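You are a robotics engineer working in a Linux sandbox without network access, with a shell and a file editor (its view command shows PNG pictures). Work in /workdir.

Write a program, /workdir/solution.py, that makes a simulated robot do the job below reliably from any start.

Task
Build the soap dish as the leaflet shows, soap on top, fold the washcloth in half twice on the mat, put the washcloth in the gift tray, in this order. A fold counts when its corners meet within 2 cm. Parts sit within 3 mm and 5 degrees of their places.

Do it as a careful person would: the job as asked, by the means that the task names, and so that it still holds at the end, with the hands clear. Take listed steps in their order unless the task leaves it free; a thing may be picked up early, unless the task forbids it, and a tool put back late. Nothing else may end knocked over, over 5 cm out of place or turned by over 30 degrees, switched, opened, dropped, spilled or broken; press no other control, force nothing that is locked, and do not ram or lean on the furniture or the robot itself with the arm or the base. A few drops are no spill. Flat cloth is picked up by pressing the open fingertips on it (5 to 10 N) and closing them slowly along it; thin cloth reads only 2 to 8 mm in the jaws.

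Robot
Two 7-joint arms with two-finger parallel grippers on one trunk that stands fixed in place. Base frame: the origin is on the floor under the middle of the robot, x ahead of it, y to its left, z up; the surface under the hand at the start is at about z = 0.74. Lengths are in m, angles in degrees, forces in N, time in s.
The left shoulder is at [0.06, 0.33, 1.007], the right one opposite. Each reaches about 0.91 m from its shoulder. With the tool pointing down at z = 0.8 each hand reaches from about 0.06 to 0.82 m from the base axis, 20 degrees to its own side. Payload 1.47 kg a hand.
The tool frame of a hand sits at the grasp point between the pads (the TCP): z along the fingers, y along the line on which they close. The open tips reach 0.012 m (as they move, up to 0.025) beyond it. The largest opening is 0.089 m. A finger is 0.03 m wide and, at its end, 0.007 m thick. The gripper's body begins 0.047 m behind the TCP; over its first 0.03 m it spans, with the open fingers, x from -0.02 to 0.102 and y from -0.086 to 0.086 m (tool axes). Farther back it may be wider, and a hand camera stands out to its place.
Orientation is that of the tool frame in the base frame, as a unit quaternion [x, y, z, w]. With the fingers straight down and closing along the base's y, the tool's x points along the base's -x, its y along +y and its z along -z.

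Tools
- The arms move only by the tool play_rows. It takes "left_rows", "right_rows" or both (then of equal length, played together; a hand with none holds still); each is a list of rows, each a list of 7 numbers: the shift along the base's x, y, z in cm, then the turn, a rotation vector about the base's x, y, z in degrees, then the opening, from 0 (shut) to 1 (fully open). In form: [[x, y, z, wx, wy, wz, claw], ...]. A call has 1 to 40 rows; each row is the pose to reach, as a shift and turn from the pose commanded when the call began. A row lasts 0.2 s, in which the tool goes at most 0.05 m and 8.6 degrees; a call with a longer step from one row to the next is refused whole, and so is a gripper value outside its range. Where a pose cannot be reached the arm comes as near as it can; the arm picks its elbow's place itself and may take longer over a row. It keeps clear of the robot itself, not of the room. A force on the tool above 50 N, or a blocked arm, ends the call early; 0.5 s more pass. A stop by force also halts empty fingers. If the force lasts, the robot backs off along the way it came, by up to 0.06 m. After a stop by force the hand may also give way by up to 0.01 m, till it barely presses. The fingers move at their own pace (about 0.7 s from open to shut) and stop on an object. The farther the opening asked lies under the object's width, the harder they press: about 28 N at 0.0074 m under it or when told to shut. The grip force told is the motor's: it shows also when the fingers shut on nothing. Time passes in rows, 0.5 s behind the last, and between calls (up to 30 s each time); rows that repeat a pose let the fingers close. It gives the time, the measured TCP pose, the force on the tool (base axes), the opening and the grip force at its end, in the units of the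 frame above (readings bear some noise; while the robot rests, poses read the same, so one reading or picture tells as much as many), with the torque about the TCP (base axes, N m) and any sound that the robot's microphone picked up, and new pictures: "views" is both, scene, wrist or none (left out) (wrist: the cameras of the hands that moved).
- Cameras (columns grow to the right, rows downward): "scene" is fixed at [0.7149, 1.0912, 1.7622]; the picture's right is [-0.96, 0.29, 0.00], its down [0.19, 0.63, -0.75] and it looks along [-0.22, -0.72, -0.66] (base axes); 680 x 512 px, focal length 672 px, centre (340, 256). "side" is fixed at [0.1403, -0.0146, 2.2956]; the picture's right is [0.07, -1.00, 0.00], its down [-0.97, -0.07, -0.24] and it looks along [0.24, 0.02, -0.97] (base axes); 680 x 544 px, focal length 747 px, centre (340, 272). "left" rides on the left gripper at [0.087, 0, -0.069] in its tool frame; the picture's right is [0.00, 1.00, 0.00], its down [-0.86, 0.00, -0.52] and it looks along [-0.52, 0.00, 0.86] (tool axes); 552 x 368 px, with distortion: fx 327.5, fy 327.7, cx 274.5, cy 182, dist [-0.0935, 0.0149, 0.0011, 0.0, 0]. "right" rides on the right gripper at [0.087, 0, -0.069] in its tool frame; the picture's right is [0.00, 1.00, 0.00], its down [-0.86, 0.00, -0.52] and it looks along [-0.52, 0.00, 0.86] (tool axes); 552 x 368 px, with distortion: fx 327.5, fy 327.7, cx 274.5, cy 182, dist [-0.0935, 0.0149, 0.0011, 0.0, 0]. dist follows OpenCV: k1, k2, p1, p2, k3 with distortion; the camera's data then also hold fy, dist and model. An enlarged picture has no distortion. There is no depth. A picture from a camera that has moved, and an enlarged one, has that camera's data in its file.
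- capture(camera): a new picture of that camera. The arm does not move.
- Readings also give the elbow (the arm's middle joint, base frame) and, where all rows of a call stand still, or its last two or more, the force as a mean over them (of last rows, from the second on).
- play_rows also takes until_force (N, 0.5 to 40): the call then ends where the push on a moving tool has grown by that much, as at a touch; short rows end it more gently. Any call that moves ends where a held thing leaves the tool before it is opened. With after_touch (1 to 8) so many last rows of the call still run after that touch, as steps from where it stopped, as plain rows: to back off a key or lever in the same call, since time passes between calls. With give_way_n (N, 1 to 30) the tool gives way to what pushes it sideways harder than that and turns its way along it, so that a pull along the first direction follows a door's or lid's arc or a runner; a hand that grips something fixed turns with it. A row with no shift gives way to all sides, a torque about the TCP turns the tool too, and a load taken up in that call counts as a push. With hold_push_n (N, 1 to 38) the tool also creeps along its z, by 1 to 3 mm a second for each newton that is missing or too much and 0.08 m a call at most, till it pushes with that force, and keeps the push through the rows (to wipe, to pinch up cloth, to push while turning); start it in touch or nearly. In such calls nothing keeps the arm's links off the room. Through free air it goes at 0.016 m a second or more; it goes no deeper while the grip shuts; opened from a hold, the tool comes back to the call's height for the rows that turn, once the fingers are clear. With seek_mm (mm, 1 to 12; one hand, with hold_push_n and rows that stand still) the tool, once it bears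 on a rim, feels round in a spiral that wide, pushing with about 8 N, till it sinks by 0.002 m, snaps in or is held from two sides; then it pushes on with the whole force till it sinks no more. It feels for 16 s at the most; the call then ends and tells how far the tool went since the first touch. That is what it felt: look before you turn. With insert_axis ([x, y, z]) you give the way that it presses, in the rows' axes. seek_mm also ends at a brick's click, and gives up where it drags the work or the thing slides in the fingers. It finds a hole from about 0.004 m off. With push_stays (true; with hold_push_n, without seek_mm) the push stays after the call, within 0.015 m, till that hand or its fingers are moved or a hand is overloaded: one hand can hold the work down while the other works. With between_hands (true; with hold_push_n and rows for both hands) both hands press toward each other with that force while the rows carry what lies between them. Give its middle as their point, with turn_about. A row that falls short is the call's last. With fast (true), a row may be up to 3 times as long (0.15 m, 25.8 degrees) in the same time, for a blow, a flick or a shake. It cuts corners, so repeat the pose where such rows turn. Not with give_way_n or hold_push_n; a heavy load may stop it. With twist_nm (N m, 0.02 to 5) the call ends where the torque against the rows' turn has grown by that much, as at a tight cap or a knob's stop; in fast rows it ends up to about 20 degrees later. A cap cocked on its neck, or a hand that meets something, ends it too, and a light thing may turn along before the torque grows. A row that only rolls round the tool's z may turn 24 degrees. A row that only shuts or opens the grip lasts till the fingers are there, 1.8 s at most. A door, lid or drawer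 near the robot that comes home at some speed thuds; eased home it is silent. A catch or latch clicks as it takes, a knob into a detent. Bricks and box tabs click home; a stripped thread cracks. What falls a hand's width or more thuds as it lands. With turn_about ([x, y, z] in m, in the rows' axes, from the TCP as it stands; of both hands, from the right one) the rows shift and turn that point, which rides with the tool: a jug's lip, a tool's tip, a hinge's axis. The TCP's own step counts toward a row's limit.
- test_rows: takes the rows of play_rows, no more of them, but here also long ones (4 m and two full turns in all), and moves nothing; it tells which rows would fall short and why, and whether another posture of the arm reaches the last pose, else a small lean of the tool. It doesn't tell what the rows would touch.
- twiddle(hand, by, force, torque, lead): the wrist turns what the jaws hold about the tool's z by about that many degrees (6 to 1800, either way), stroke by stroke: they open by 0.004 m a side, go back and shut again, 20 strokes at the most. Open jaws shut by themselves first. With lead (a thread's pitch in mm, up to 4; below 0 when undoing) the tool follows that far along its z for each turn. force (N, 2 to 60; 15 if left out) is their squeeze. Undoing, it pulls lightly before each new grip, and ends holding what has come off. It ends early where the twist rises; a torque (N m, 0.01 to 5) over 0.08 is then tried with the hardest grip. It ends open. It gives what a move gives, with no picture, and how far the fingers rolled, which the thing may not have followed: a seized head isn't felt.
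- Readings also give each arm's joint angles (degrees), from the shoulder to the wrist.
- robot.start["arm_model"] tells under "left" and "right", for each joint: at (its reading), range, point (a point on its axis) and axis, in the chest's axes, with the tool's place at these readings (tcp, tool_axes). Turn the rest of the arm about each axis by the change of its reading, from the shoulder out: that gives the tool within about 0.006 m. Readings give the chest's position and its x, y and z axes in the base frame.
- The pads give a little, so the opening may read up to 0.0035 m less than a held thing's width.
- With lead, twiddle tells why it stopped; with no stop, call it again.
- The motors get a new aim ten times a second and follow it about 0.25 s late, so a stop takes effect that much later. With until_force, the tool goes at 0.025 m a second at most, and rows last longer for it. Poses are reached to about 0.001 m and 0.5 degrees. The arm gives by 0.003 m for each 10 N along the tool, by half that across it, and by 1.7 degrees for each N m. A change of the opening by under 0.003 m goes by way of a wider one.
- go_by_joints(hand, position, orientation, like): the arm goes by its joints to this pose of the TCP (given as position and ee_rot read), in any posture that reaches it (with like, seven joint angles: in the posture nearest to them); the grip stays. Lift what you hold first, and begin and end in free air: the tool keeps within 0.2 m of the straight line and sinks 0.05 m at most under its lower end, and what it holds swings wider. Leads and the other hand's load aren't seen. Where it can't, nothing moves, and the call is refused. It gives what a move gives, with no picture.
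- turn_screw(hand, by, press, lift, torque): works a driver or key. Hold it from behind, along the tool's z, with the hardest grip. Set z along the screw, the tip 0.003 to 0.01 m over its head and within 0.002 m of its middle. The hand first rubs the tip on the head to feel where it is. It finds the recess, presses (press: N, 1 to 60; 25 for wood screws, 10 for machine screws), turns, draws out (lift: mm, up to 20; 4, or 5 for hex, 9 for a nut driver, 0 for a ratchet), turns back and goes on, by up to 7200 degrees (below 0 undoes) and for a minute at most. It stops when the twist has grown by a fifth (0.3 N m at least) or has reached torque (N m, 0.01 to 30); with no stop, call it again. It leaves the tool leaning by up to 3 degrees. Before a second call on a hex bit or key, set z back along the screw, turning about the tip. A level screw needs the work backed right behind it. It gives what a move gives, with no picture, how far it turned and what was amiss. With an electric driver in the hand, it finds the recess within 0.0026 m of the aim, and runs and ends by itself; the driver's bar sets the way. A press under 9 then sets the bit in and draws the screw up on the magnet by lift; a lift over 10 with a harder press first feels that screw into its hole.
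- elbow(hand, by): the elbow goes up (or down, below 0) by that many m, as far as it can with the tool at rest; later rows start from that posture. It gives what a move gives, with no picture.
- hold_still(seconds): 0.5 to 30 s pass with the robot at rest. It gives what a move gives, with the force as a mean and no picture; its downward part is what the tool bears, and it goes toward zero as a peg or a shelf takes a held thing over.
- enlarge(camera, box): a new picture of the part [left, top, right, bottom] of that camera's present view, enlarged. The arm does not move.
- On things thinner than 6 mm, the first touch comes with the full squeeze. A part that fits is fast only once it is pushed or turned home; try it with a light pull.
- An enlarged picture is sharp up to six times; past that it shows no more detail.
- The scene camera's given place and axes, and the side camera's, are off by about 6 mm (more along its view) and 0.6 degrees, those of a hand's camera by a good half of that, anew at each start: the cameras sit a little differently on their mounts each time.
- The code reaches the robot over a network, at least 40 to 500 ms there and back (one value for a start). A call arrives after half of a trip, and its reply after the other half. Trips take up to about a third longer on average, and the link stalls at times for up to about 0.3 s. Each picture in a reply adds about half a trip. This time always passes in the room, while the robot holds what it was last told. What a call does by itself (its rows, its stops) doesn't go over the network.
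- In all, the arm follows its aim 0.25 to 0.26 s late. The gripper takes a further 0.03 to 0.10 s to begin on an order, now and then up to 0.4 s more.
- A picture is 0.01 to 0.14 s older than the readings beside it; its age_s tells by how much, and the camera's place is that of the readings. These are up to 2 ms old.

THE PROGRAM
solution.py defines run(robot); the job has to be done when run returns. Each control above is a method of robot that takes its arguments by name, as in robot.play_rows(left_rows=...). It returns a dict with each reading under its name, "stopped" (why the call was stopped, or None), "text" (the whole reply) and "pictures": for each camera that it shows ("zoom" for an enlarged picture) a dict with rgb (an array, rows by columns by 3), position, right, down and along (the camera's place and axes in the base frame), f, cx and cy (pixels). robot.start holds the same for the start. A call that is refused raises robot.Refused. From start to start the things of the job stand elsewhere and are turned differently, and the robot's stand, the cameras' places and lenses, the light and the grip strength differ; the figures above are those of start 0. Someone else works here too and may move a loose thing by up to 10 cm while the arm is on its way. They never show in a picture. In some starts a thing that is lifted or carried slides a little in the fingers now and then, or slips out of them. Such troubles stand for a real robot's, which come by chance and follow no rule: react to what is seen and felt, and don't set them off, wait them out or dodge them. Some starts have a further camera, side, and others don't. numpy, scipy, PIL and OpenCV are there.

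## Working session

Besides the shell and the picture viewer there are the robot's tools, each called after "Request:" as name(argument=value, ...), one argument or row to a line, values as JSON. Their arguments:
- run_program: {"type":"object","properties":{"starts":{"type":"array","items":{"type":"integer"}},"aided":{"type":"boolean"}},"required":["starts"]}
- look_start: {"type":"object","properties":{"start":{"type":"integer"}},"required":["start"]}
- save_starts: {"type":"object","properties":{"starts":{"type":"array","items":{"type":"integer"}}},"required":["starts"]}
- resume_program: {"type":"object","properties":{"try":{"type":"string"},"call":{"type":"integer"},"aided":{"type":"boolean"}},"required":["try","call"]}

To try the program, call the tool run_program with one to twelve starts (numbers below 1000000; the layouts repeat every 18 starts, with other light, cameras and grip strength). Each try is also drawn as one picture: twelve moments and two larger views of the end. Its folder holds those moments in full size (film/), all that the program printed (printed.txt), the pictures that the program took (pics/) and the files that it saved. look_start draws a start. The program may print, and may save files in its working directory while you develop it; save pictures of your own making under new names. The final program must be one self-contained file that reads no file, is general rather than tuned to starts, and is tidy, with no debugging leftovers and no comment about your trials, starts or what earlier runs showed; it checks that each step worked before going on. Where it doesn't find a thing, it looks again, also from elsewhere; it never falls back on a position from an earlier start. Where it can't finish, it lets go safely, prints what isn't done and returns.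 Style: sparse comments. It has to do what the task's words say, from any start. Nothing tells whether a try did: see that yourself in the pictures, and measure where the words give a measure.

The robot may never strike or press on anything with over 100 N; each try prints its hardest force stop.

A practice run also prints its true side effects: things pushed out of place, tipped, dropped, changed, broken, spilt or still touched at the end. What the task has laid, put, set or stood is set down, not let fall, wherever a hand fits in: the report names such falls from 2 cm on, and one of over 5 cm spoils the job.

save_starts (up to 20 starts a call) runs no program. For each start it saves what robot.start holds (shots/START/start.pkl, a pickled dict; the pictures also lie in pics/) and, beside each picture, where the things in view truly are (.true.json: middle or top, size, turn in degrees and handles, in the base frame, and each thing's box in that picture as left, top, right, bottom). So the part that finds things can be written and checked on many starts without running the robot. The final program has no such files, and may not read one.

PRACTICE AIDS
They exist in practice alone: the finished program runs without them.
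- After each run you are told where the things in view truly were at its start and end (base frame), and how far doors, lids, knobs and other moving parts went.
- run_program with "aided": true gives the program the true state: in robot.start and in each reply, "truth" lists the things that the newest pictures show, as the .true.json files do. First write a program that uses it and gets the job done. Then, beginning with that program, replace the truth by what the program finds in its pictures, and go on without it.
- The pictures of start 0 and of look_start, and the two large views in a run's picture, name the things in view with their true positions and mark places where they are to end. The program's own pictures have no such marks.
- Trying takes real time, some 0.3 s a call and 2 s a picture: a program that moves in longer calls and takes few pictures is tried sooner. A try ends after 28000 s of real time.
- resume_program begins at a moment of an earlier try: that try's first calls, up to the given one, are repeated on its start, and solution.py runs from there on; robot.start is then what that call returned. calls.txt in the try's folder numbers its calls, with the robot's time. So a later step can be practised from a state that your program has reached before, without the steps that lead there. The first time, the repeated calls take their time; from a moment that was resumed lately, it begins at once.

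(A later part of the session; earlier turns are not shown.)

```bash
cd /workdir && cat src/50_dish.py
```

```text
# ---------------------------------------------------------------- the soap dish

CARRY_Z = 0.781
MAX_TROUBLES = 4
PITCHES = (0, -8, 8, -16, 16, -22, 22, -30, -38)
SLAT_GRIP, TIPPED_GRIP, SOAP_GRIP = 0.0085, 0.007, 0.02


def grip_pose(spot, yaw, pitch, depth, width=None):
    """Fingertips that deep under the spot, pitched in their own plane."""
    pose = Pose(spot.p - UP * (depth - 0.011 * abs(math.sin(math.radians(pitch)))), yaw, tuple(heading(yaw) * pitch), width)
    return pose.shifted(-0.025 * pose.axes[:, 2])


def held_ends(size):
    """The edges of a held box that the hand's camera sees: near top, near foot, far top."""
    edges = rim(rectangle(grown(size, -0.0003)), -0.0003, 0.001)
    near, far = (edges[(edges[:, 3] * side > 0.5) & (np.abs(edges[:, 1]) < size[1] / 2 - 0.002)] for side in (-1, 1))
    return near, near * [1, 1, 1, -1, 1, 1] - [0, 0, size[2] - 0.0006, 0, 0, 0], far


@dataclass
class Load:
    """A box in the fingers: the middle of its top face and its axes, in the tool's frame."""
    size: tuple
    p: np.ndarray
    axes: np.ndarray

    @staticmethod
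    def taken(size, spot, pose):
        p = (spot.p - pose.p) @ pose.axes
        return Load(size, p * [1, 0, 1], pose.axes.T @ Spot(spot.p, pose.yaw).frame[1])

    def frame(self, pose):
        return pose.p + pose.axes @ self.p, pose.axes @ self.axes

    def spot(self, pose):
        p, axes = self.frame(pose)
        return Spot(p, bearing(axes[:, 0]))

    def pose_at(self, spot, roll=0):
        axes = spot.frame[1] @ Rotation.from_euler("x", roll, degrees=True).as_matrix() @ self.axes.T
        return Pose.of(spot.p - axes @ self.p, Rotation.from_matrix(axes))

    def slid(self, x=0.0, y=0.0, z=0.0, pitch=0.0):
        return Load(self.size, self.p + self.axes @ [x, y, z], self.axes @ Rotation.from_euler("y", pitch, degrees=True).as_matrix())

    def seen(self, view, pose, xs, zs, pitches, ends=3):
        """The likeliest of these slides in the fingers, going by the box's ends in the picture."""
        slides = np.array(list(itertools.product(xs, zs, pitches)))
        merit = -0.06 * np.linalg.norm(slides / [0.001, 0.001, 1.0], axis=1)
        turns = Rotation.from_euler("y", slides[:, 2:], degrees=True).as_matrix()
        origin, axes = self.frame(pose)
        for edge in held_ends(self.size)[:ends]:
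            points = origin + (np.einsum("nij,mj->nmi", turns, edge[:, :3]) + slides[:, None, [0, 0, 1]] * [1, 0, 1]) @ axes.T
            pixels = view.project(points)
            below, above = (view.sample(view.log, pixels + [0, step]) for step in (1, -1))
            merit += np.sqrt(np.minimum(np.linalg.norm(np.median(below - above, axis=1), axis=-1) / 0.3, 2))
        x, z, pitch = slides[merit.argmax()]
        note("held", ends, round(x * 1000, 1), round(z * 1000, 1), pitch, round(merit.max(), 2), "prior", self.p * 1000)  # DEV
        return self.slid(x, 0, z, pitch), merit.max()

    def as_taken(self, view, pose):
        load, merit = self.seen(view, pose, np.linspace(-0.005, 0.005, 41), (0, 0.001, 0.002, 0.003), range(-5, 6))
        return load if merit > 2.2 else None

    def sunk(self, view, pose):
        return self.seen(view, pose, (0,), (0, -0.003, -0.0045, -0.006, -0.0075), (0,), ends=2)[0]


class DishBuilder(Workplace):
    def __init__(self, robot):
        super().__init__(robot)
        self.dish = None
        self.filled = set()
        self.covered = self.doubtful = False
        self.held = {}
        self.slats = []
        self.cloth_points = np.zeros((0, 2))

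    def pocket(self, k):
        return Spot(self.dish.point(POCKETS[k], 0, SLAT[2] - POCKET_DEPTH), self.dish.yaw + 90)

    def soap_place(self):
        return Spot(self.dish.point(0, 0, SLAT[2] - POCKET_DEPTH + SOAP[2]), self.dish.yaw)

    def floor_under(self, xy):
        if self.tray.outside(xy, TRAY) < 0:
            return self.dish.p[2] - DISH[2]
        return float(np.interp(self.mat.outside(xy, MAT), [-0.02, 0.02], [MAT_Z, TABLE_Z]))

    def refit_dish(self, view, span=0.004, hidden_by=()):
        boxes = [(self.pocket(k), SLAT) for k in self.filled]
        tops = [rim(rectangle(SLAT[1::-1], (POCKETS[k], 0)), SLAT[2] - POCKET_DEPTH, 0.004) for k in self.filled]
        shape = in_sight(view, np.concatenate([in_sight(view, DISH_RIM, self.dish, boxes), *tops]), self.dish, hidden_by)
        dish = refine(view, shape, self.dish, span, span * 400, 1e-5)
        note("dish", dish)  # DEV
        if dish.score < (0.3 if dist(dish.p, self.dish.p) < 0.002 else 0.45):
            self.doubtful = True
            raise Failed("the dish is not where it was")
        self.dish = dish

    def slat_in(self, view, k):
        """Whether a slat lies in that pocket, as far as the picture shows."""
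        pocket = self.pocket(k)
        slat, _ = fit_spot([view], SLAT_RIM, pocket, reaches=(3, 2))
        top, *gaps = np.median(view.sample(view.log[..., 1], view.project(
            [[pocket.point(x, y) for x in np.linspace(-0.04, 0.04, 21)] for y in (0, -0.011, 0.011)])), axis=1)
        gap = min(gaps)
        off = max(dist(slat.point(x), pocket.point(x)) for x in (-0.044, 0.044))
        note("slat_in", k, round(slat.score, 2), round(off * 1000, 1), round(float(top - gap), 2))  # DEV
        return slat.score > 0.55 and off < 0.002 and top > gap + 0.12

    def inspect_dish(self):
        """Looks from both ends of the dish, so that a slat that sits too high shows."""
        seen = []
        for end in (0.08, -0.08):
            view = self.look("right", self.dish.p, 0.27, aside=end * heading(self.dish.yaw))
            self.refit_dish(view, 0.015)
            seen.append({k for k in range(len(POCKETS)) if self.slat_in(view, k)})
        self.filled = seen[0] & seen[1]

    def locate_dish(self, views=()):
        self.locate_tray(views)
        self.doubtful = False
        guess = dish_in(self.tray)
        if self.dish:
            self.dish = replace(guess, p=at(guess.p, self.dish.p[2]), yaw=self.dish.yaw + wrap(guess.yaw - self.dish.yaw, 180))
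            if not self.covered:
                self.inspect_dish()
        else:
            self.dish = self.calibrate("right", self.round_views("right", guess, 0.865), DISH_RIM, guess, 0.008, 0.022)
            if not self.dish:
                raise Failed("the dish is not in its compartment")

    def note_slats(self, view):
        """Replaces what was known of the slats and the cloth by what this view shows."""
        found = find_slats(view, self.mat, self.tray, self.mat.p, (0.3, 0.62), 0.0025)
        ends = [np.array([s.point(0.05), s.point(-0.05)]) for s in self.slats]
        self.slats = [s for s, e in zip(self.slats, ends) if not view.sees(e, 12).all()]
        for slat in found:
            same = [s for s in self.slats if s.outside(slat.p, SLAT) < 0.008]
            if all(slat.score > s.score for s in same):
                self.slats = [s for s in self.slats if all(s is not q for q in same)] + [slat]
        plan = Plan(view, self.mat.p, (0.4, 0.62), 0.755, 0.005)
        old = self.cloth_points[~view.sees(np.c_[self.cloth_points, np.full(len(self.cloth_points), plan.z)])]
        self.cloth_points = np.r_[old, plan.points[(plan.green > 0.5) & (plan.points[..., 0] > self.mat.p[0] - 0.2)][:, :2]]

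    def locate_slats(self):
        self.slats = []
        for hand, offset in (("left", (-0.02, 0.33)), ("right", (-0.02, -0.05)), ("left", (-0.08, 0.15)), ("left", (0.1, 0.42)), ("right", (0, -0.35))):
            self.note_slats(self.look(hand, self.mat.point(*offset), 0.48))
            if sum(s.score > 0.75 for s in self.slats) >= len(POCKETS) - len(self.filled):
                break
        note("slats", self.slats)  # DEV

    def grips(self, hand, spot, depth, pitch):
        poses = (grip_pose(spot, spot.yaw + flip, pitch, depth) for flip in (0, 180))
        return [p for p in poses if self.feasible(hand, p) and self.feasible(hand, p.level(CRUISE))]

    def least_pitch(self, hand, spot, depth):
        return next((abs(pitch) for pitch in PITCHES if self.grips(hand, spot, depth, pitch)), 99)

    def plan_carry(self, hand, spot, target, depth, most=99):
        """Poses to take a thing up and to set it down, with the same pitch of the hand and the least turning."""
        for pitch in (pitch for pitch in PITCHES if abs(pitch) <= most):
            pairs = list(itertools.product(self.grips(hand, spot, depth, pitch), self.grips(hand, target, depth, pitch)))
            if pairs:
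                return min(pairs, key=lambda pair: abs(wrist_turn(hand, pair[0]) - wrist_turn(hand, pair[1]))
                           + 0.3 * sum(abs(wrist_turn(hand, p) - 180) for p in pair))
        return None

    def sight(self, hand, slat, grasp, depth):
        """Hovers over a slat until it lies where the hand expects it; gives its place, the grasp and the view."""
        pitch = float(np.dot(grasp.lean, heading(grasp.yaw)))
        for _ in range(4):
            view = self.look_from(hand, grasp.raised(0.065, width=0.07))
            found = self.find_slat(view, slat)
            note("sight", slat, found)  # DEV
            if not found:
                break
            steady = dist(found.p, slat.p) < 0.015 and abs(wrap(found.yaw - slat.yaw, 180)) < 12
            slat = found
            grasp = grip_pose(slat, grasp.yaw + wrap(slat.yaw - grasp.yaw, 180), pitch, depth)
            if not self.feasible(hand, grasp):
                break
            if steady:
                return replace(slat, yaw=grasp.yaw), grasp, view
        raise Failed("a slat is not where it was")

    def take(self, hand, spot, size, grasp, width, leeway=0.003):
        self.move(hand, grasp.raised(0.035, width=width), grasp.raised(0.02))
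        if self.lower(hand, grasp, step=0.005) and self.pose(hand).p[2] > grasp.p[2] + leeway:
            raise Failed("something is in the fingers' way")
        self.settle(hand, grasp.level(max(grasp.p[2], self.pose(hand).p[2] - 0.001)), 0.001, 2)
        self.move(hand, *[replace(self.aim[hand], width=w) for w in (size[1] + 0.008, size[1] + 0.002, size[1] - 0.004, 0, 0)], views="wrist")
        note("took", self.opening(hand))  # DEV
        if abs(self.opening(hand) - size[1] + 0.0005) > leeway:
            raise Failed("the grip missed")
        return Load.taken(size, spot, self.pose(hand))

    def holds(self, hand, load):
        self.held[hand] = load
        if self.opening(hand) < load.size[1] - 0.004:
            del self.held[hand]
            self.doubtful = self.doubtful or self.tray.outside(self.pose(hand).p, TRAY) < 0.06
            raise Failed("a part slipped out of the fingers")

    def carry(self, hand, load, goal, **options):
        """Carries the load low over the table to that pose."""
        self.raise_elbow(hand)
        now = self.aim[hand]
        way = np.linspace(now.p[:2], goal.p[:2], 30)
        over_cloth = len(self.cloth_points) and np.linalg.norm(way[:, None] - self.cloth_points, axis=-1).min() < 0.045
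        below = now.p[2] - load.frame(now)[0][2] + load.size[2]
        z = max(below + (0.803 if over_cloth else CARRY_Z), goal.p[2])
        for path, more in (([now.level(z, width=None), goal.level(z)], {"step": 0.035}), ([goal, goal], {"step": 0.01, **options})):
            reply = self.move(hand, *path, **more)
            self.holds(hand, load)
            if reply["stopped"] or not self.arrived(hand, path[-1], 0.015):
                note("carry", reply["stopped"], self.pose(hand), path[-1], self.last[hand + "_joint angles"])  # DEV
                raise Failed("the arm was held up while carrying")
        return reply

    def release(self, hand, load):
        self.held.pop(hand, None)
        self.grip({hand: load.size[1] + 0.0055}, rows=2)
        self.move(hand, self.aim[hand].raised(0.05), step=0.015)

    def set_down(self, hand, load, spot):
        goal = load.pose_at(spot)
        self.carry(hand, load, goal.raised(0.012))
        self.lower(hand, goal.raised(-0.006), 5, 0.003)
        self.release(hand, load)

    def free_spots(self):
        """Places for a slat on the mat, clear of other things, the handiest first."""
        for x, y, yaw in itertools.product((-0.11, -0.06, 0, 0.05), (0, 0.05, 0.1, -0.05, 0.13, -0.1), (90, 45, 135, 0)):
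            spot = Spot(self.mat.point(x, y, SLAT[2]), yaw, size=SLAT)
            line = np.array([spot.point(t) for t in np.linspace(-0.044, 0.044, 7)])
            if (self.tray.outside(line, TRAY).min() > 0.045 and all(s.outside(line, SLAT).min() > 0.04 for s in self.slats)
                    and (spot.outside(self.cloth_points, SLAT) > 0.04).all()):
                yield spot

    def find_slat(self, view, near):
        """The slat nearest to that place, upright or tipped on its side."""
        found = [s for s in find_slats(view, self.mat, self.tray, near.p, 0.1, 0.0015) if dist(s.p, near.p) < 0.05]
        if not found:
            return None
        rough = min(found, key=lambda s: dist(s.p, near.p) - 0.03 * s.score)
        floor = self.floor_under(rough.p)
        upright, tipped = (replace(refine(view, shape, replace(rough, p=at(rough.p, floor + size[2])), 0.007, 6, 0.0003), size=size)
                           for shape, size in ((SLAT_RIM, SLAT), (TIPPED_RIM, TIPPED_SLAT)))
        note("upright/tipped", rough, upright, tipped)  # DEV
        slat = tipped if tipped.score > upright.score + 0.05 else upright
        return slat if slat.score > 0.4 else None

    def take_slat(self, hand, slat, grasp):
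        pads = np.array([slat.point(x + slat.local(grasp.p)[0], y * slat.size[1]) for x in (-0.015, 0, 0.015) for y in (-0.5, 0.5)])
        room = min([s.outside(pads, SLAT).min() for s in self.slats] + [abs(self.tray.outside(pads, TRAY)).min()])
        load = self.take(hand, slat, slat.size, grasp, slat.size[1] + float(np.clip(room - 0.007, 0.007, 0.024)))
        load = load.as_taken(self.view(hand, self.last), self.pose(hand))
        if not load:
            raise Failed("a slat lies badly in the fingers")
        return load

    def uncover(self, hand, slat, grasp, view):
        """Draws a slat out by its bare end if the cloth is in the fingers' way; gives its new place."""
        xs = np.arange(-0.044, 0.045, 0.004)
        cloth = view.sample(view.green, view.project([[slat.point(x, y, -0.004) for x in xs] for y in np.linspace(-0.018, 0.018, 7)])) > 0.5
        if not (cloth[3].any() or cloth[:, np.abs(xs) < 0.021].any()):
            return None
        bare, way = max((0.004 * cloth.any(0)[::-way].argmax(), way) for way in (1, -1))
        note("uncover", bare, way)  # DEV
        out = at(heading(slat.yaw) * way, 0)
        load = self.take(hand, slat, slat.size, grasp.shifted(out * min(0.064 - bare, 0.048)), slat.size[1] + 0.012)
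        self.move(hand, self.aim[hand].raised(0.002), self.aim[hand].shifted(out * (0.105 - bare) + UP * 0.002), step=0.012)
        self.release(hand, load)
        return replace(slat, p=slat.p + out * (0.105 - bare))

    def stand_up(self, hand, slat, grasp):
        """Passes a tipped slat by its ends to the other hand, which is at a right angle; gives that hand's load."""
        grasp = grasp.shifted(at(heading(grasp.yaw) * -0.022, 0))
        load = self.take_slat(hand, slat, grasp)
        taker, middle = other(hand), Spot(np.array([0.5, np.clip(self.mat.p[1], -0.1, 0.05), 0.808]), 180)
        self.carry(hand, load, load.pose_at(middle))
        self.move(hand, load.pose_at(middle, SIDE[hand] * 45), step=0.02)
        self.holds(hand, load)
        top, axes = load.frame(self.pose(hand))
        centre = top - axes[:, 2] * TIPPED_SLAT[2] / 2
        axes = axes @ Rotation.from_euler("x", -SIDE[hand] * 90, degrees=True).as_matrix()
        passed = Load.taken(SLAT, Spot(np.zeros(3), 180), grip_pose(Spot(np.array([-0.023, 0, 0]), 180), 180, 0, SLAT_GRIP))
        tool = axes @ passed.axes.T
        meet = replace(Pose.of(centre + axes[:, 2] * SLAT[2] / 2 - tool @ passed.p, Rotation.from_matrix(tool)), width=0.03)
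        self.travel_all({taker: meet.shifted(-0.06 * tool[:, 2])})
        if self.lower(taker, meet):
            raise Failed("the hands met badly")
        self.settle(taker, meet, 0.0007, 2)
        self.move(taker, *[replace(self.aim[taker], width=w) for w in (0.02, 0.014, 0.008, 0, 0)])
        self.holds(taker, passed)
        self.held.pop(hand)
        self.grip({hand: 0.03}, rows=2)
        self.move(hand, self.aim[hand].shifted(-0.07 * self.aim[hand].axes[:, 2]), step=0.015)
        self.travel_all({hand: self.parking(hand)})
        self.move(taker, passed.pose_at(middle), step=0.02)
        return taker, passed

    def pass_on(self, hand, load, pocket):
        """Sets the slat down where the right hand can take it on to its pocket."""
        for spot in self.free_spots():
            if self.plan_carry("right", spot, pocket, SLAT_GRIP, self.least_pitch("right", pocket, SLAT_GRIP)):
                ways = [way for way in (spot, replace(spot, yaw=spot.yaw + 180)) if self.feasible(hand, load.pose_at(way))]
                if ways:
                    self.set_down(hand, load, min(ways, key=lambda way: abs(wrist_turn(hand, load.pose_at(way)) - 180)))
                    return spot
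        raise Failed("there is no room to pass a slat on")

    def fetch(self, slat, pocket):
        """Gets the slat into the right hand, by way of the mat where need be; gives the load and its heading."""
        for _ in range(6):
            plan = slat.size == SLAT and self.plan_carry("right", slat, pocket, SLAT_GRIP, self.least_pitch("right", pocket, SLAT_GRIP))
            depth = SLAT_GRIP if slat.size == SLAT else TIPPED_GRIP
            hand = "right" if plan else min(HANDS, key=lambda h: self.least_pitch(h, slat, depth) + dist(slat.p, SHOULDER[h]))
            grasps = plan or self.plan_carry(hand, slat, slat, depth)
            if not grasps:
                raise Failed("a slat is out of reach")
            size, (slat, grasp, view) = slat.size, self.sight(hand, slat, grasps[0], depth)
            drawn = self.uncover(hand, slat, grasp, view)
            if drawn or slat.size != size:
                slat = drawn or slat
                continue
            if plan:
                return self.take_slat(hand, slat, grasp), plan[1].yaw
            hand, load = (hand, self.take_slat(hand, slat, grasp)) if size == SLAT else self.stand_up(hand, slat, grasp)
            slat = self.pass_on(hand, load, pocket)
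        raise Failed("a slat does not get to the right hand")

    def insert(self, hand, goal):
        """Lowers the slat; where it bears on the rim, rubs it round lightly. Tells whether it is home."""
        for gap in (0.006, 0.004):
            self.close_in(hand, goal.raised(POCKET_DEPTH + gap))
        self.lower(hand, self.aim[hand].raised(-POCKET_DEPTH - 0.008), 4, 0.0015)
        note("touch", np.round((self.pose(hand).p - goal.p) * 1000, 1), self.force(hand))  # DEV
        for radius in (0.0014, 0.0026):
            if not 0.0028 < self.pose(hand).p[2] - goal.p[2] < POCKET_DEPTH + 0.005:
                break
            start, turns = self.aim[hand], np.sqrt(np.linspace(0.02, 1, 24))
            spiral = [start.shifted(at(heading(720 * t) * radius * t, 0)) for t in turns]
            self.move(hand, *spiral, start, start, hold_push_n=2.5, insert_axis=[0, 0, -1])
            note("rub", np.round((self.pose(hand).p - goal.p) * 1000, 1), self.force(hand))  # DEV
        return self.pose(hand).p[2] - goal.p[2] < 0.0056

    def seat(self, k, taken, yaw):
        hand, load = "right", taken

        def place():
            return replace(self.pocket(k), yaw=yaw + wrap(self.pocket(k).yaw - yaw, 180))

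        for _ in range(2):
            view = self.view(hand, self.carry(hand, load, load.pose_at(place()).raised(POCKET_DEPTH + 0.01), views="wrist"))
            load = taken.sunk(view, self.pose(hand))
            self.refit_dish(view, hidden_by=[(load.spot(self.pose(hand)), load.size)])
            home = self.insert(hand, load.pose_at(place()))
            self.holds(hand, load)
            if home:
                break
        else:
            self.doubtful = True
            raise Failed("a slat does not go into its pocket")
        self.release(hand, load)
        aside = at(heading(self.dish.yaw) * -0.06 * np.sign(POCKETS[k]), 0.035)
        self.filled.add(k)
        view = self.view(hand, self.move(hand, *[self.aim[hand].shifted(aside, width=0.07)] * 2, views="wrist"))
        self.refit_dish(view)
        if not self.slat_in(view, k):
            self.doubtful = True
            raise Failed("a slat does not sit in its pocket")

    def clear_stray(self):
        """Takes a slat that lies loose in the tray back to the mat."""
        hand, seated = "right", [self.pocket(k) for k in self.filled]
        stray = max((find_stray(self.look(hand, self.tray.point(x), 0.3), self.tray, seated) for x in (DISH_BAY, BIG_BAY)), key=lambda s: s.score)
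        note("stray", stray)  # DEV
        if stray.score < 0.85:
            return
        views = [self.look(hand, stray.p, 0.22, aside=aside * perp(heading(stray.yaw))) for aside in (0.04, -0.04)]
        stray = measure_stray(views, stray)
        note("stray", stray, stray.size)  # DEV
        grasps = self.plan_carry(hand, stray, stray, TIPPED_GRIP)
        if grasps:
            self.doubtful = True
            self.travel({hand: grasps[0].raised(0.065, width=0.03)})
            self.take(hand, stray, stray.size, grasps[0], stray.size[1] + 0.009, leeway=0.006)
            load = Load.taken(SLAT if self.opening(hand) < 0.0145 else TIPPED_SLAT, stray, self.pose(hand))
            self.pass_on(hand, load, self.pocket(0))

    def add_slat(self):
        missing = [k for k in range(len(POCKETS)) if k not in self.filled]
        k = max(missing, key=lambda k: self.pocket(k).p @ unit(self.dish.p - SHOULDER["left"]))
        if not self.slats:
            self.locate_slats()
            if len(self.slats) < len(missing):
                self.clear_stray()
                if self.doubtful:
                    return
        if not self.slats:
            self.doubtful = True
            raise Failed("a slat is nowhere to be seen")
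        likely = sorted(self.slats, key=lambda s: -s.score)[:len(missing)]
        slat = min(likely, key=lambda s: dist(s.p, self.dish.p) - min(s.score, 0.9) + (s.outside(self.cloth_points, SLAT) < 0.005).any())
        self.slats = [s for s in self.slats if s is not slat]
        self.seat(k, *self.fetch(slat, self.pocket(k)))

    def soap_error(self):
        """The soap on the slats, and how far it lies from its place, where 1 is too far."""
        view = self.look("right", self.dish.p, 0.24)
        soap = find_soap(view, self.dish.p, 0.11, self.soap_place().p[2])
        if not soap or self.dish.outside(soap.p, DISH) > 0:
            return None, None
        self.refit_dish(view, 0.01, [(soap, SOAP)])
        note("soap", soap, self.dish.local(soap.p) * 1000, wrap(soap.yaw - self.dish.yaw, 180))  # DEV
        return soap, max(dist(soap.p, self.dish.p) / 0.0018, abs(wrap(soap.yaw - self.dish.yaw, 180)) / 3)

    def locate_soap(self):
        for target in (self.tray.point(BIG_BAY), self.tray.p, *(self.mat.point(x, y) for y in (-0.4, -0.2, 0) for x in (-0.1, 0.1))):
            for _ in range(3):
                soap = find_soap(self.look("right", target, 0.25), target, 0.15, self.floor_under(target) + SOAP[2])
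                if not soap:
                    break
                if dist(soap.p, target) < 0.025:
                    return soap
                target = soap.p
        raise Failed("the soap is nowhere to be seen")

    def add_soap(self, soap):
        hand, plan = "right", self.plan_carry("right", soap, self.soap_place(), SOAP_GRIP)
        if not plan:
            raise Failed("the soap is out of reach")
        self.travel({hand: plan[0].raised(0.065, width=0.072)})
        load = self.take(hand, soap, SOAP, plan[0], 0.072)

        def goal():
            return load.pose_at(replace(self.soap_place(), yaw=plan[1].yaw + wrap(self.dish.yaw - plan[1].yaw, 180)))

        view = self.view(hand, self.carry(hand, load, goal().raised(0.012), views="wrist"))
        self.refit_dish(view, hidden_by=[(load.spot(self.pose(hand)), load.size)])
        for gap in (0.008, 0.006):
            self.close_in(hand, goal().raised(gap))
        self.lower(hand, self.aim[hand].raised(-0.011), 4, 0.002)
        self.held.pop(hand)
        self.grip({hand: 0.06}, rows=2)
        self.move(hand, self.aim[hand].raised(0.003, width=0.07), self.aim[hand].raised(0.06, width=0.07), step=0.02)

    def put_back(self, hand):
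        """Sets what the hand holds down in a safe place."""
        load = self.held[hand]
        if load.size == SOAP:
            self.set_down(hand, load, Spot(at(self.tray.point(BIG_BAY), self.floor_under(self.tray.p) + SOAP[2]), self.aim[hand].yaw))
        else:
            self.pass_on(hand, load, self.pocket(0))

    def let_go(self, hand):
        """Frees the hand without dropping anything, and takes it up."""
        try:
            if hand in self.held:
                self.put_back(hand)
        except Failed:
            if self.held.pop(hand, None):
                self.doubtful = True
                self.lower(hand, self.aim[hand].level(0.765), 5)
        self.grip({hand: max(self.width[hand], min(self.opening(hand) + 0.008, MAX_OPEN))})
        self.move(hand, self.aim[hand].level(max(self.aim[hand].p[2], CRUISE)))

    def build_step(self):
        """Does the next thing that the dish needs; tells whether it is finished."""
        if self.doubtful:
            self.locate_dish()
            self.slats = []
        if len(self.filled) < len(POCKETS):
            self.add_slat()
            return False
        if not self.covered:
            self.inspect_dish()
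            self.covered = len(self.filled) == len(POCKETS)
            if self.covered:
                self.add_soap(self.locate_soap())
            return False
        soap, error = self.soap_error()
        if not soap:
            self.covered = False
        elif error > 1:
            self.add_soap(soap)
        return bool(soap and error <= 1)

    def build_dish(self):
        views = self.locate_mat()
        self.calibrate_left(views["left"])
        self.locate_dish(views["left"] + views["right"])
        troubles = 0
        for _ in range(24):
            try:
                if self.build_step():
                    return
            except Failed as trouble:
                note("TROUBLE", trouble)  # DEV
                for hand in HANDS:
                    self.let_go(hand)
                self.slats, troubles = [], troubles + 1
                if troubles > MAX_TROUBLES:
                    raise
        raise Failed("the dish does not come out right")
```

```bash
cd /workdir && cat src/25_fitting.py src/30_finding.py w/lib.py w/ed.py; cat exp/c3.py; cat w/variants.txt; cat w/t22.py w/t23.py w/t16.py
```

```text
# ---------------------------------------------------------------- fitting known shapes

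@dataclass
class Spot:
    """The middle of a thing's top face and the heading of its own x."""
    p: np.ndarray
    yaw: float
    score: float = 0.0
    size: tuple = None

    @property
    def frame(self):
        return self.p, Rotation.from_euler("z", self.yaw, degrees=True).as_matrix()

    def point(self, along, across=0.0, up=0.0):
        return self.p + self.frame[1] @ [along, across, up]

    def local(self, xy):
        return (np.asarray(xy)[..., :2] - self.p[:2]) @ self.frame[1][:2, :2]

    def outside(self, xy, size):
        """Signed distance from a rectangle of that size."""
        over = np.abs(self.local(xy)) - np.asarray(size[:2]) / 2
        return np.linalg.norm(np.maximum(over, 0), axis=-1) + np.minimum(over.max(-1), 0)


def rim(corners, z=0.0, spacing=0.002):
    """Rows of point and outward normal along a top face's edges; the face lies to the left of the way round."""
    rows = []
    for a, b in zip(corners, np.roll(corners, -1, 0)):
        n = max(1, round(dist(a, b) / spacing))
        rows += [[*(a + (b - a) * t), z, *-perp(unit(b - a)), 0] for t in (np.arange(n) + 0.5) / n]
    return np.array(rows)


def rectangle(size, centre=(0, 0)):
    return np.array([[1, 1], [-1, 1], [-1, -1], [1, -1]]) * np.asarray(size[:2]) / 2 + centre


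def in_sight(view, shape, spot, boxes):
    """The shape's points that none of the boxes, each a spot and a size, hides."""
    points = spot.p + shape[:, :3] @ spot.frame[1].T
    keep = np.ones(len(shape), bool)
    for box, size in boxes:
        eye, ends = ((q - box.point(0, 0, -size[2] / 2)) @ box.frame[1] for q in (view.origin, points))
        walls = np.array([(side * (np.array(size) / 2 + 0.0012) - eye) / (ends - eye + 1e-9) for side in (-1, 1)])
        keep &= walls.min(0).max(1) > np.minimum(walls.max(0).min(1), 1)
    return shape[keep]


def edge_strength(slope, walled):
    """A wall in sight is darker than the top face; elsewhere any change of colour counts."""
    return np.where(walled, np.maximum(-slope.mean(-1), 0), np.sqrt((slope ** 2).mean(-1)))


def search_edges(view, shape, guess, span, turns, heights=(0,)):
    """The best place for the shape within span of the guess, among these turns and heights."""
    cell = max(np.linalg.norm(view.origin - guess.p) / view.k[0, 0], span / 25)
    plan = Plan(view, guess.p, np.linalg.norm(shape[:, :2], axis=1).max() + span + 0.02, guess.p[2], cell)
    image = cv2.GaussianBlur(view.sample(view.log, plan.pixels), (0, 0), 0.7)
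    slope_y, slope_x = (g * plan.seen[..., None] for g in np.gradient(image, axis=(0, 1)))
    steps = np.arange(-round(span / cell), round(span / cell) + 1)
    shifts = np.stack(np.meshgrid(steps, steps), -1).reshape(-1, 2)
    directions = [heading(guess.yaw + 15 * k) for k in range(24)]
    maps = np.zeros((2, 24, *plan.seen.shape), np.float32)
    best, drawn = replace(guess, score=-1), set()
    for turn, height in itertools.product(turns, heights):
        origin, axes = Spot(guess.p + UP * height, guess.yaw + turn).frame
        points, normals = origin + shape[:, :3] @ axes.T, shape[:, 3:] @ axes.T
        rays = points - view.origin
        walled = ((normals * rays).sum(1) < -0.02).astype(int)
        facing = (normals[:, :2] @ np.transpose(directions)).argmax(1)
        for w, k in set(zip(walled, facing)) - drawn:
            maps[w, k] = np.tanh(edge_strength(slope_x * directions[k][0] + slope_y * directions[k][1], w) / 0.08)
            drawn.add((w, k))
        cells = np.rint(plan.cells(view.origin + rays * (plan.z - view.origin[2]) / rays[:, 2:])).astype(int)
        index = np.ravel_multi_index((walled, facing, cells[:, 1], cells[:, 0]), maps.shape, mode="clip")
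        scores = maps.take(index + (shifts @ [1, maps.shape[3]])[:, None], mode="clip").mean(1)
        scores /= max(view.sees(points).mean(), 0.4)
        if scores.max() > best.score:
            best = Spot(guess.p + at(shifts[scores.argmax()] * cell, height), guess.yaw + turn, float(scores.max()))
    return best


def edge_score(view, shape, frame):
    origin, axes = frame
    points, normals = origin + shape[:, :3] @ axes.T, shape[:, 3:] @ axes.T
    outer, inner = (view.sample(view.log, view.project(points + d * normals)[None])[0] for d in (0.0007, -0.0007))
    strength = edge_strength(outer - inner, (normals * (points - view.origin)).sum(1) < -0.02)
    return float((np.tanh(strength / 0.2) * view.sees(points)).mean())


def find_edges(view, shape, frame, reach):
    """For the shape's points in sight: the nearest edge in the picture, its normal and its weight."""
    origin, axes = frame
    points, normals = origin + shape[:, :3] @ axes.T, shape[:, 3:] @ axes.T
    keep = view.sees(points, 6)
    points, normals = points[keep], normals[keep]
    if not keep.any():
        return shape[keep], np.zeros((0, 2)), np.zeros((0, 2)), np.zeros(0)
    pixels = view.project(points)
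    along = view.project(points + 0.001 * np.cross(axes[:, 2], normals)) - pixels
    across = along[:, ::-1] * [1, -1] / np.linalg.norm(along, axis=1, keepdims=True)
    across *= np.sign((across * (view.project(points + 0.001 * normals) - pixels)).sum(1, keepdims=True))
    steps = np.arange(-reach, reach + 0.01, 0.25)
    probe = pixels[:, None] + across[:, None] * steps[:, None]
    slope = (view.sample(view.log, probe + 0.7 * across[:, None]) - view.sample(view.log, probe - 0.7 * across[:, None])) / 1.4
    strength = edge_strength(slope, ((normals * (points - view.origin)).sum(1) < -0.02)[:, None])
    peaks = (strength >= ndimage.maximum_filter1d(strength, 3, axis=1)) & (np.abs(steps) < reach - 0.1)
    weights = np.tanh(strength / 0.06) * peaks
    k = (weights * np.exp(-0.5 * (steps / reach) ** 2)).argmax(1)
    return shape[keep], pixels + across * steps[k, None], across, weights[np.arange(len(k)), k]


def fit_edges(views, shape, frame_of, sigma, with_mount=False, reaches=(3, 2, 1.5), firsts=None):
    """Least squares on frame_of's arguments, which start at 0; gives them and how well the edges bear them out."""
    n = len(sigma)
    sigma = np.r_[sigma, [0.004] * 3 + [0.005] * 3] if with_mount else np.asarray(sigma)

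    def errors(x):
        if with_mount:
            for view in views:
                view.remount(x[n:] * sigma[n:])
        origin, axes = frame_of(*(x * sigma)[:n])
        return np.concatenate([((view.project(origin + rows[:, :3] @ axes.T) - pixels) * across).sum(1)
                               for view, (rows, pixels, across, _) in zip(views, found)])

    x = np.zeros(len(sigma))
    for reach in reaches:
        frames = firsts or [frame_of(*(x * sigma)[:n])] * len(views)
        found, firsts = [find_edges(view, shape, frame, reach) for view, frame in zip(views, frames)], None
        weight = np.concatenate([f[3] for f in found])
        for scale in (8, 2, 1, 0.7, 0.7):
            e = errors(x)
            slopes = np.array([(errors(x + d) - e) / 0.01 for d in 0.01 * np.eye(len(x))])
            w = 0.3 * weight / (1 + (e / scale) ** 2)
            x = x - np.linalg.solve((slopes * w) @ slopes.T + np.eye(len(x)), slopes @ (w * e) + x)
        e = errors(x)
    return x * sigma, float((weight * (np.abs(e) < 1)).sum() / max(len(weight), 0.3 * len(shape)))


def fit_spot(views, shape, guess, height=1e-5, **options):
    def moved(x, y, z, turn):
        return Spot(guess.p + [x, y, z], guess.yaw + turn)

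    x, support = fit_edges(views, shape, lambda *x: moved(*x).frame, [0.01, 0.01, height, 5], **options)
    return replace(moved(*x[:4]), score=support), x[4:]


def box_means(image, cell, yaws, size, centre=(0, 0), hole=None):
    """For each yaw, the map's mean under a rectangle laid round each cell."""
    half = int((math.hypot(*size[:2]) / 2 + math.hypot(*centre)) / cell) + 1
    grid = np.stack(np.meshgrid(*[np.arange(-half, half + 1) * cell] * 2), -1)
    means = []
    for yaw in yaws:
        box = Spot(Spot(np.zeros(3), yaw).point(*centre), yaw)
        kernel = ramp(box.outside(grid, size), cell / 2, -cell / 2)
        if hole is not None:
            kernel -= ramp(box.outside(grid, hole), cell / 2, -cell / 2)
        means.append(cv2.filter2D(np.float32(image), -1, kernel / kernel.sum(), borderType=cv2.BORDER_REPLICATE))
    return np.array(means)
# ---------------------------------------------------------------- the things of the job

TABLE_Z, MAT_Z = 0.740, 0.742
MAT = (0.35, 0.35)
TRAY = (0.334, 0.210, 0.024)
BIG_BAY, DISH_BAY = 0.064, -0.101
DISH = (0.160, 0.100, 0.016)
POCKETS = (-0.065, -0.039, -0.013, 0.013, 0.039, 0.065)
POCKET_DEPTH = 0.0075
SLAT = (0.088, 0.012, 0.017)
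TIPPED_SLAT = (0.088, 0.017, 0.012)
SOAP = (0.080, 0.052, 0.026)


def dish_rim():
    side = [(0.073, 0.033)]
    for x in POCKETS[::-1]:
        side += [(x + 0.0067, 0.033), (x + 0.0067, 0.0447), (x - 0.0067, 0.0447), (x - 0.0067, 0.033)]
    side = np.array(side + [(-0.073, 0.033)])
    return np.r_[rim(rectangle(DISH)), rim(np.r_[side, -side][::-1])]


MAT_RIM = rim(rectangle(MAT)[::-1], -0.001, 0.003)
DISH_RIM = dish_rim()
TRAY_RIM = np.concatenate([rim(corners, spacing=0.005) for corners in (
    rectangle(TRAY), rectangle((0.196, 0.2), (BIG_BAY, 0))[::-1], rectangle((0.123, 0.2), (DISH_BAY, 0))[::-1])])
SLAT_RIM, TIPPED_RIM = (rim(rectangle(size), spacing=0.0015) for size in (SLAT, TIPPED_SLAT))
SOAP_RIM = rim(rectangle((0.079, 0.051)), -0.0015)


def grown(size, margin):
    return size[0] + 2 * margin, size[1] + 2 * margin


def mosaic(views, centre, half, z, cell):
    plan, *others = [Plan(view, centre, half, z, cell) for view in views]
    count = np.maximum(np.sum([p.seen for p in (plan, *others)], 0), 1)
    for name in ("warm", "green", "pale", "dark"):
        setattr(plan, name, sum(getattr(p, name) for p in (plan, *others)) / count)
    plan.seen = np.any([p.seen for p in (plan, *others)], 0)
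    return plan


def best_spot(plan, scores, yaws):
    k, row, col = np.unravel_index(scores.argmax(), scores.shape)
    return Spot(at(plan.xy([col, row]), plan.z), float(yaws[k]), float(scores.max()))


def refine(view, shape, guess, span, turn, height=0.001):
    found = search_edges(view, shape, guess, span, np.linspace(-turn, turn, 7))
    return fit_spot([view], shape, found, height)[0]


def best_view(views, shape, spot):
    return max(views, key=lambda view: view.sees(spot.p + shape[:, :3] @ spot.frame[1].T).mean())


def find_mat(views):
    plan = mosaic(views, (0.65, 0), (0.5, 0.8), MAT_Z, 0.005)
    contrast, yaws = plan.dark - plan.pale, np.arange(-42, 45, 3)
    mat = best_spot(plan, box_means(contrast + 0.5 * plan.warm, plan.cell, yaws, MAT)
                    - box_means(contrast, plan.cell, yaws, grown(MAT, 0.03), hole=MAT), yaws)
    if mat.score < 0.9:
        return None
    return fit_spot(views, MAT_RIM, mat, reaches=(7, 4, 2))[0]


def on_table(mat, xy, margin=0.0):
    """The working area: the table round the mat, short of the leaflet behind it."""
    x, y = np.moveaxis(np.asarray(xy)[..., :2] - mat.p[:2], -1, 0)
    back = np.where(np.abs(y) < 0.33, 0.19, 0.33)
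    return (x > -0.21 + margin) & (x < back - margin) & (y < 0.61 - margin) & (y > -0.54 + margin)


def find_tray(views, mat):
    """Its x points from the dish's compartment to the big one."""
    plan = mosaic(views, mat.p, (0.4, 0.7), TABLE_Z + TRAY[2], 0.005)
    warm, yaws = plan.warm * on_table(mat, plan.points, -0.04), np.arange(0, 180, 4)
    tray = best_spot(plan, box_means(2 * warm - plan.seen, plan.cell, yaws, TRAY)
                     - box_means(warm, plan.cell, yaws, grown(TRAY, 0.03), hole=grown(TRAY, 0.008)), yaws)
    if tray.score < 0.6:
        return None
    view = best_view(views, TRAY_RIM, tray)
    ways = [refine(view, TRAY_RIM, replace(tray, yaw=tray.yaw + flip), 0.025, 4) for flip in (0, 180)]
    return max(ways, key=lambda way: way.score + search_edges(view, DISH_RIM, dish_in(way), 0.02, (-4, 0, 4)).score)


def dish_in(tray):
    return Spot(at(tray.point(DISH_BAY), 0.761), tray.yaw + 90)


def find_slats(view, mat, tray, centre, half, cell):
    """Rough places of the slats outside the tray; the cloth may hide part of one."""
    plan = Plan(view, centre, half, 0.756, cell)
    off_tray = tray.outside(plan.points, TRAY) > 0.008
    wood = plan.warm * off_tray * plan.sample(ramp(view.rgb[..., 0], 90, 130))
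    body = wood + 0.35 * plan.green - plan.pale - plan.dark
    yaws = np.arange(0, 180, 5)
    scores = box_means(body, cell, yaws, (0.084, 0.010)) - box_means(
        plan.warm * off_tray, cell, yaws, grown(SLAT, 0.022), hole=grown(SLAT, 0.01))
    scores, turns = scores.max(0) * on_table(mat, plan.points), yaws[scores.argmax(0)]
    slats = []
    while scores.max() > 0.48:
        row, col = np.unravel_index(scores.argmax(), scores.shape)
        slat = Spot(at(plan.xy([col, row]), TABLE_Z + SLAT[2] + 0.001), float(turns[row, col]), float(scores.max()), SLAT)
        off = slat.outside(plan.points, SLAT)
        scores[off < 0.012] = 0
        if wood[off < 0].mean() > 0.25:
            slats.append(slat)
            wood[off < 0.005] = 0
    return slats


def find_stray(view, tray, seated):
    """The likeliest place of a slat that lies loose in the tray: a smooth, light strip with edges all round."""
    plan = Plan(view, tray.p, 0.21, 0.77)
    image = cv2.GaussianBlur(view.sample(view.log, plan.pixels), (0, 0), 0.6)
    inside = np.float32(plan.seen & (tray.outside(plan.points, TRAY) < 0.012))
    light = ramp(image[..., 1] - np.median(image[..., 1][inside > 0]), -0.45, -0.1) * inside * plan.warm
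    yaws, scores = np.arange(0, 180, 3), []
    for yaw in yaws:
        turn = cv2.getRotationMatrix2D((210, 210), float(yaw), 1)
        turned, lit = (cv2.warpAffine(m, turn, (420, 420), borderMode=cv2.BORDER_REPLICATE) for m in (image, light))
        across, along = (np.tanh(np.abs(g).mean(-1) / 0.05) for g in np.gradient(turned, axis=(0, 1)))
        sides = cv2.blur(cv2.dilate(across, np.ones((3, 1))), (76, 1))
        ends = cv2.dilate(cv2.blur(along, (1, 9)), np.ones((1, 9)))
        score = np.max([np.minimum(np.roll(sides, w, 0), np.roll(sides, -w, 0)) for w in (6, 8)], 0)
        score += 0.5 * np.minimum(np.roll(ends, 44, 1), np.roll(ends, -44, 1)) + cv2.blur(lit - across - along, (76, 5)) - 1
        score = cv2.warpAffine(score, turn, (420, 420), flags=cv2.WARP_INVERSE_MAP)
        for slat in seated:
            if abs(wrap(slat.yaw - yaw, 180)) < 13:
                score[slat.outside(plan.points, (0.03, 0.011)) < 0] = 0
        scores.append(score)
    return replace(best_spot(plan, np.array(scores), yaws), size=SLAT)


def measure_stray(views, stray):
    """Its height and which face is up, from two views."""
    ways = []
    for (shape, size), z in itertools.product(((SLAT_RIM, SLAT), (TIPPED_RIM, TIPPED_SLAT)), np.arange(0.756, 0.79, 0.004)):
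        found = [search_edges(view, shape, replace(stray, p=at(stray.p, z)), 0.014, np.arange(-6, 7, 2)) for view in views]
        ways.append((sum(s.score for s in found) - 60 * dist(found[0].p, found[1].p), shape, replace(found[0], size=size)))
    _, shape, spot = max(ways, key=lambda way: way[0])
    return replace(fit_spot(views, shape, spot, 0.003)[0], size=spot.size)


def disc(radius):
    return cv2.getStructuringElement(cv2.MORPH_ELLIPSE, (2 * round(radius) + 1,) * 2)


def find_soap(view, centre, half, z):
    """The soap is marbled: its tint changes in all directions, with no steps in brightness such as slats make."""
    plan = Plan(view, centre, half, z, 0.001)
    yellow, level = (cv2.GaussianBlur(view.sample(image, plan.pixels), (0, 0), 0.8)
                     for image in (view.log[..., 1] - view.log[..., 2], view.log[..., 0]))
    dy, dx = np.gradient(yellow)
    smooth = ramp(cv2.morphologyEx(level, cv2.MORPH_GRADIENT, disc(2)), 0.22, 0.12) * ndimage.binary_erosion(plan.seen, iterations=3)
    xx, xy, yy = (cv2.GaussianBlur(g * smooth, (0, 0), 3.5) for g in (dx * dx, dx * dy, dy * dy))
    marbling = np.sqrt(np.maximum(xx + yy - np.hypot(xx - yy, 2 * xy), 0) / 2)
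    soapy = ramp(marbling, 0.004, 0.011) * (cv2.morphologyEx(plan.warm, cv2.MORPH_CLOSE, disc(28)) > 0.5) * (1 - plan.dark)
    soapy, yaws = cv2.resize(soapy * smooth + smooth - 1, None, fx=0.5, fy=0.5, interpolation=cv2.INTER_AREA), np.arange(0, 180, 6)
    plan.cell *= 2
    soap = best_spot(plan, box_means(soapy, plan.cell, yaws, grown(SOAP, -0.004)) - 0.5 * box_means(
        np.maximum(soapy, 0), plan.cell, yaws, grown(SOAP, 0.014), hole=grown(SOAP, 0.003)), yaws)
    note("soap rough", soap)  # DEV
    if soap.score < 0.35:
        return None
    soap = fit_spot([view], SOAP_RIM, search_edges(view, SOAP_RIM, soap, 0.008, np.arange(-15, 16, 2.5)), 0.001)[0]
    return soap if soap.score > 0.5 else None
import glob,json,pickle,sys,os
for f in sorted(glob.glob('/workdir/src/*.py')): exec(compile(open(f).read(),f,'exec'))
note=lambda *a: None
sys.path.insert(0,'/workdir/w')
from mont import mont
def load(png):
    d=json.load(open(png[:-4]+'.json')); d['rgb']=cv2.imread(png)[...,::-1].copy(); return d
def things(s):
    th={}
    for f in sorted(glob.glob(f'/workdir/shots/{s}/pics/*.true.json')):
        for t in json.load(open(f))['things']:
            t=dict(t); t.pop('box',None); th[json.dumps(t)]=t
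    out={}
    for t in th.values(): out.setdefault(t['name'],[]).append(t)
    return out
def start(s): return pickle.load(open(f'/workdir/shots/{s}/start.pkl','rb'))
def bgr(a): return np.ascontiguousarray(a[...,::-1])
def rtruth(run):
    th={}
    for f in sorted(glob.glob(run+'/r*.pkl')):
        for t in pickle.load(open(f,'rb'))['truth']:
            t=dict(t); t.pop('box',None); th[json.dumps(t)]=t
    out={}
    for t in th.values(): out.setdefault(t['name'],[]).append(t)
    return out
def views(run,hand,mount=np.zeros(6),width=MAX_OPEN):
    P=[load(f) for f in sorted(glob.glob(f'{run}/pics/*_{hand}.png'))]; c=cast_of(P[1]['rgb'])
    return [View(p,mount,c,width) for p in P]
def draw(v,shape,frame,box=None,scale=3,col=(0,255,0),im=None):
    if im is None: im=cv2.resize(bgr(v.rgb),None,fx=scale,fy=scale,interpolation=cv2.INTER_CUBIC)
    px=(v.project(frame[0]+shape[:,:3]@frame[1].T)+.5)*scale-.5
    for p in px: cv2.circle(im,(int(p[0]*16),int(p[1]*16)),10,col,-1,cv2.LINE_AA,4)
    if box: 
        lo=np.maximum(px.min(0)-box,0).astype(int); hi=(px.max(0)+box).astype(int); return im[lo[1]:hi[1],lo[0]:hi[0]]
    return im
def sheet(ims,cols,w,out='/workdir/w/a.png',h=None):
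    h=h or int(max(i.shape[0]*w/i.shape[1] for i in ims)); cells=[]
    for i in ims:
        k=min(w/i.shape[1],h/i.shape[0]); j=cv2.resize(i,None,fx=k,fy=k,interpolation=cv2.INTER_AREA)[:h,:w]; c=np.zeros((h,w,3),np.uint8); c[:j.shape[0],:j.shape[1]]=j; cells.append(c)
    cells+=[cells[0]*0]*(-len(cells)%cols)
    cv2.imwrite(out,np.vstack([np.hstack(cells[i:i+cols]) for i in range(0,len(cells),cols)]))
def shots(run):
    """call number -> (reply, {hand: View})"""
    idx=sorted({os.path.basename(f).split('_')[0] for f in glob.glob(run+'/pics/*.png')},key=int)[1:]
    R=sorted(glob.glob(run+'/r[0-9][0-9][0-9]*.pkl'),key=lambda f:int(os.path.basename(f)[1:-4]))
    idx=idx[len(idx)-len(R):] if len(idx)>len(R) else idx
    return {int(os.path.basename(f)[1:-4]):(f,i) for f,i in zip(R,idx)}
def shot(run,n,hand=None):
    f,i=shots(run)[n]; r=pickle.load(open(f,'rb'))
    hand=hand or [h for h in HANDS if os.path.exists(f'{run}/pics/{i}_{h}.png')][0]
    p=load(f'{run}/pics/{i}_{hand}.png'); v=View(p,r['mount'][hand],r['cast'].get(hand,cast_of(p['rgb'])),r[hand+'_grip_width']); v.reply=r; v.hand=hand
    v.pose=Pose.of(r[hand+'_position'],Rotation.from_quat(r[hand+'_ee_rot']))
    return v
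def label(im,t):
    im=im.copy(); cv2.putText(im,str(t),(4,18),0,.6,(0,255,255),2); return im
def sub(p,*pairs):
    p='/workdir/src/'+p if '/' not in p else p
    s=open(p).read()
    for a,b in pairs:
        assert s.count(a)==1,(p,a,s.count(a)); s=s.replace(a,b)
    open(p,'w').write(s)
def cut(p,a,b,new):
    p='/workdir/src/'+p if '/' not in p else p
    s=open(p).read(); i=s.index(a); j=s.index(b,i) if b else len(s); open(p,'w').write(s[:i]+new+s[j:])
def variant():
    L=open('/workdir/w/queue.txt').read().strip().split('\n'); open('/workdir/w/queue.txt','w').write('\n'.join(L[1:]))
    res('==',L[0]); return eval(L[0])
def res(*a):
    note(*a); open('/workdir/w/results.txt','a').write(os.path.basename(os.getcwd())[:3]+' '+' '.join(map(_f,a))+'\n')
def scoop(edge,out,yaw,depth,rise,gap,most,spans):
    def pose(span):
        a=min(math.degrees(math.asin(min(rise/(span+0.007),1))),most)
        return astride(edge+at(-out*depth,(span+0.007)*math.sin(math.radians(a))),out,span,-a,yaw)
    return [pose(s) for s in spans]
def load_share(j,h):
    P=j.pose(h); return round(float(j.force(h)[2]),1), round(float((np.array(j.last[h+'_ft_torque'])@P.axes)[0]),3)
def run(robot):
    j=ClothFolder(robot); JOB[0]=j; V=variant()
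    load_state(j,'/workdir/runs/031_start5/state.pkl')
    for t in robot.start['truth']: TRUTH[t['name']]=t
    ORDER[:]=[2,1,0,3]; side=-1; h='right'
    def f():
        c=layers(); k=c[:,:2].mean(0); out=heading(V.get('out',180)); d=V['d']
        if V.get('out',180)==180: edge=k+np.array([0,V.get('inset',.02)]); yaw=90
        elif V['out']==270: edge=k+np.array([V.get('inset',.02),0]); yaw=180
        else: edge=k; yaw=135
        w0=d+0.012
        path=scoop(at(edge,j.floor_under(edge)),out,yaw,d,V.get('rise',.0135),0.012,V.get('most',32),np.linspace(w0,0.0005,13))
        j.travel({h:path[0].raised(0.08)})
        j.move(h,path[0].raised(0.025),path[0].raised(0.025),step=0.025); j.settle(h,path[0].raised(0.025),0.0007,2)
        j.lower(h,j.aim[h].raised(-0.035),6)
        off=j.aim[h].p-path[0].p; res('touch',off*1000,load_share(j,h))
        i0=0
        for i in V.get('phases',(2,5,8,12)):
            off=j.aim[h].p-path[i0].p
            j.move(h,*[q.shifted(off*[0,0,1]) for q in path[i0+1:i+1]],turn=8,hold_push_n=V.get('f',10),views='wrist'); i0=i
            res(round(j.opening(h)*1000,1),round(dist(j.pose(h).lean,(0,0))),'dz',round((j.pose(h).p[2]-path[i].p[2])*1000,1),load_share(j,h),in_tool(j,h))
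        j.grip({h:0}); a=j.aim[h]
        j.move(h,a.shifted(at(-out*0.005,0.04)),Pose(a.p+at(-out*0.05,0.17),a.yaw),step=0.025,views='wrist'); res('lift',j.opening(h),in_tool(j,h))
    guarded(f)
{2:dict(inset=.04),3:dict(inset=.055),4:dict(inset=.075),5:dict(inset=.04),8:dict(inset=.04,side=-1,draw=.016),9:dict(inset=.075,draw=.006),11:dict(inset=.055,depth=.024),14:dict(inset=.055)}
"""montage of the overview looks at the cloth: t22.py cols RUN..."""
exec(open('/workdir/w/t21.py').read().split("if __name__")[0])
import re
ims=[]; cols=int(sys.argv[1])
for run in sys.argv[2:]:
    run='runs/'+run; L=open(run+'/log.txt').read(); row=[]
    for m in re.finditer(r'#(\d+) t\d+ cloth \S+ <([-\d.]+),([-\d.]+),([-\d.]+)',L):
        n=int(m[1]); v=shot(run,n); T={t['name']:t for t in v.reply.get('truth',[])}; c=np.array([float(m[i]) for i in (2,3,4)])/1000
        o=Outline.find(v,c,0.3,c[2],Spot(np.array([c[0]-.1,0,0]),0))
        row.append(show(v,o,0.22 if o.area>.03 else .13,T.get('washcloth',{}).get('own_corners'),f'{run.split("start")[1]}#{n}'))
    if len(sys.argv)>3: row=(row+[row[0]*0]*cols)[:cols] if len(row)<=cols else row[:2]+row[2-cols:]
    ims+=row
sheet(ims,cols,1680//cols)
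"""t23.py cols RUN...: every picture of these runs, a row each"""
exec(open('/workdir/w/lib.py').read())
cols=int(sys.argv[1]); ims=[]
for run in sys.argv[2:]:
    F=sorted(glob.glob(f'runs/{run}/pics/*_right.png')+glob.glob(f'runs/{run}/pics/*_left.png'))[-cols:]
    row=[label(cv2.imread(f),run[:3]+' '+os.path.basename(f)[:3]) for f in F]; ims+=(row+[row[0]*0]*cols)[:cols]
n=cols if cols<5 else (cols+1)//2
sheet(ims,n,1650//n)
exec(open('/workdir/w/lib.py').read())
ims=[]
for a in sys.argv[2:]:
    run,ns=a.split(':'); S=shots('runs/'+run)
    for n in map(int,ns.split(',')):
        n=min(S,key=lambda m:abs(m-n))
        for f in sorted(glob.glob(f'runs/{run}/pics/{S[n][1]}_*.png')): ims.append(label(cv2.imread(f),f'{run[4:]} {n}'))
sheet(ims,int(sys.argv[1]),1650//int(sys.argv[1]))
```

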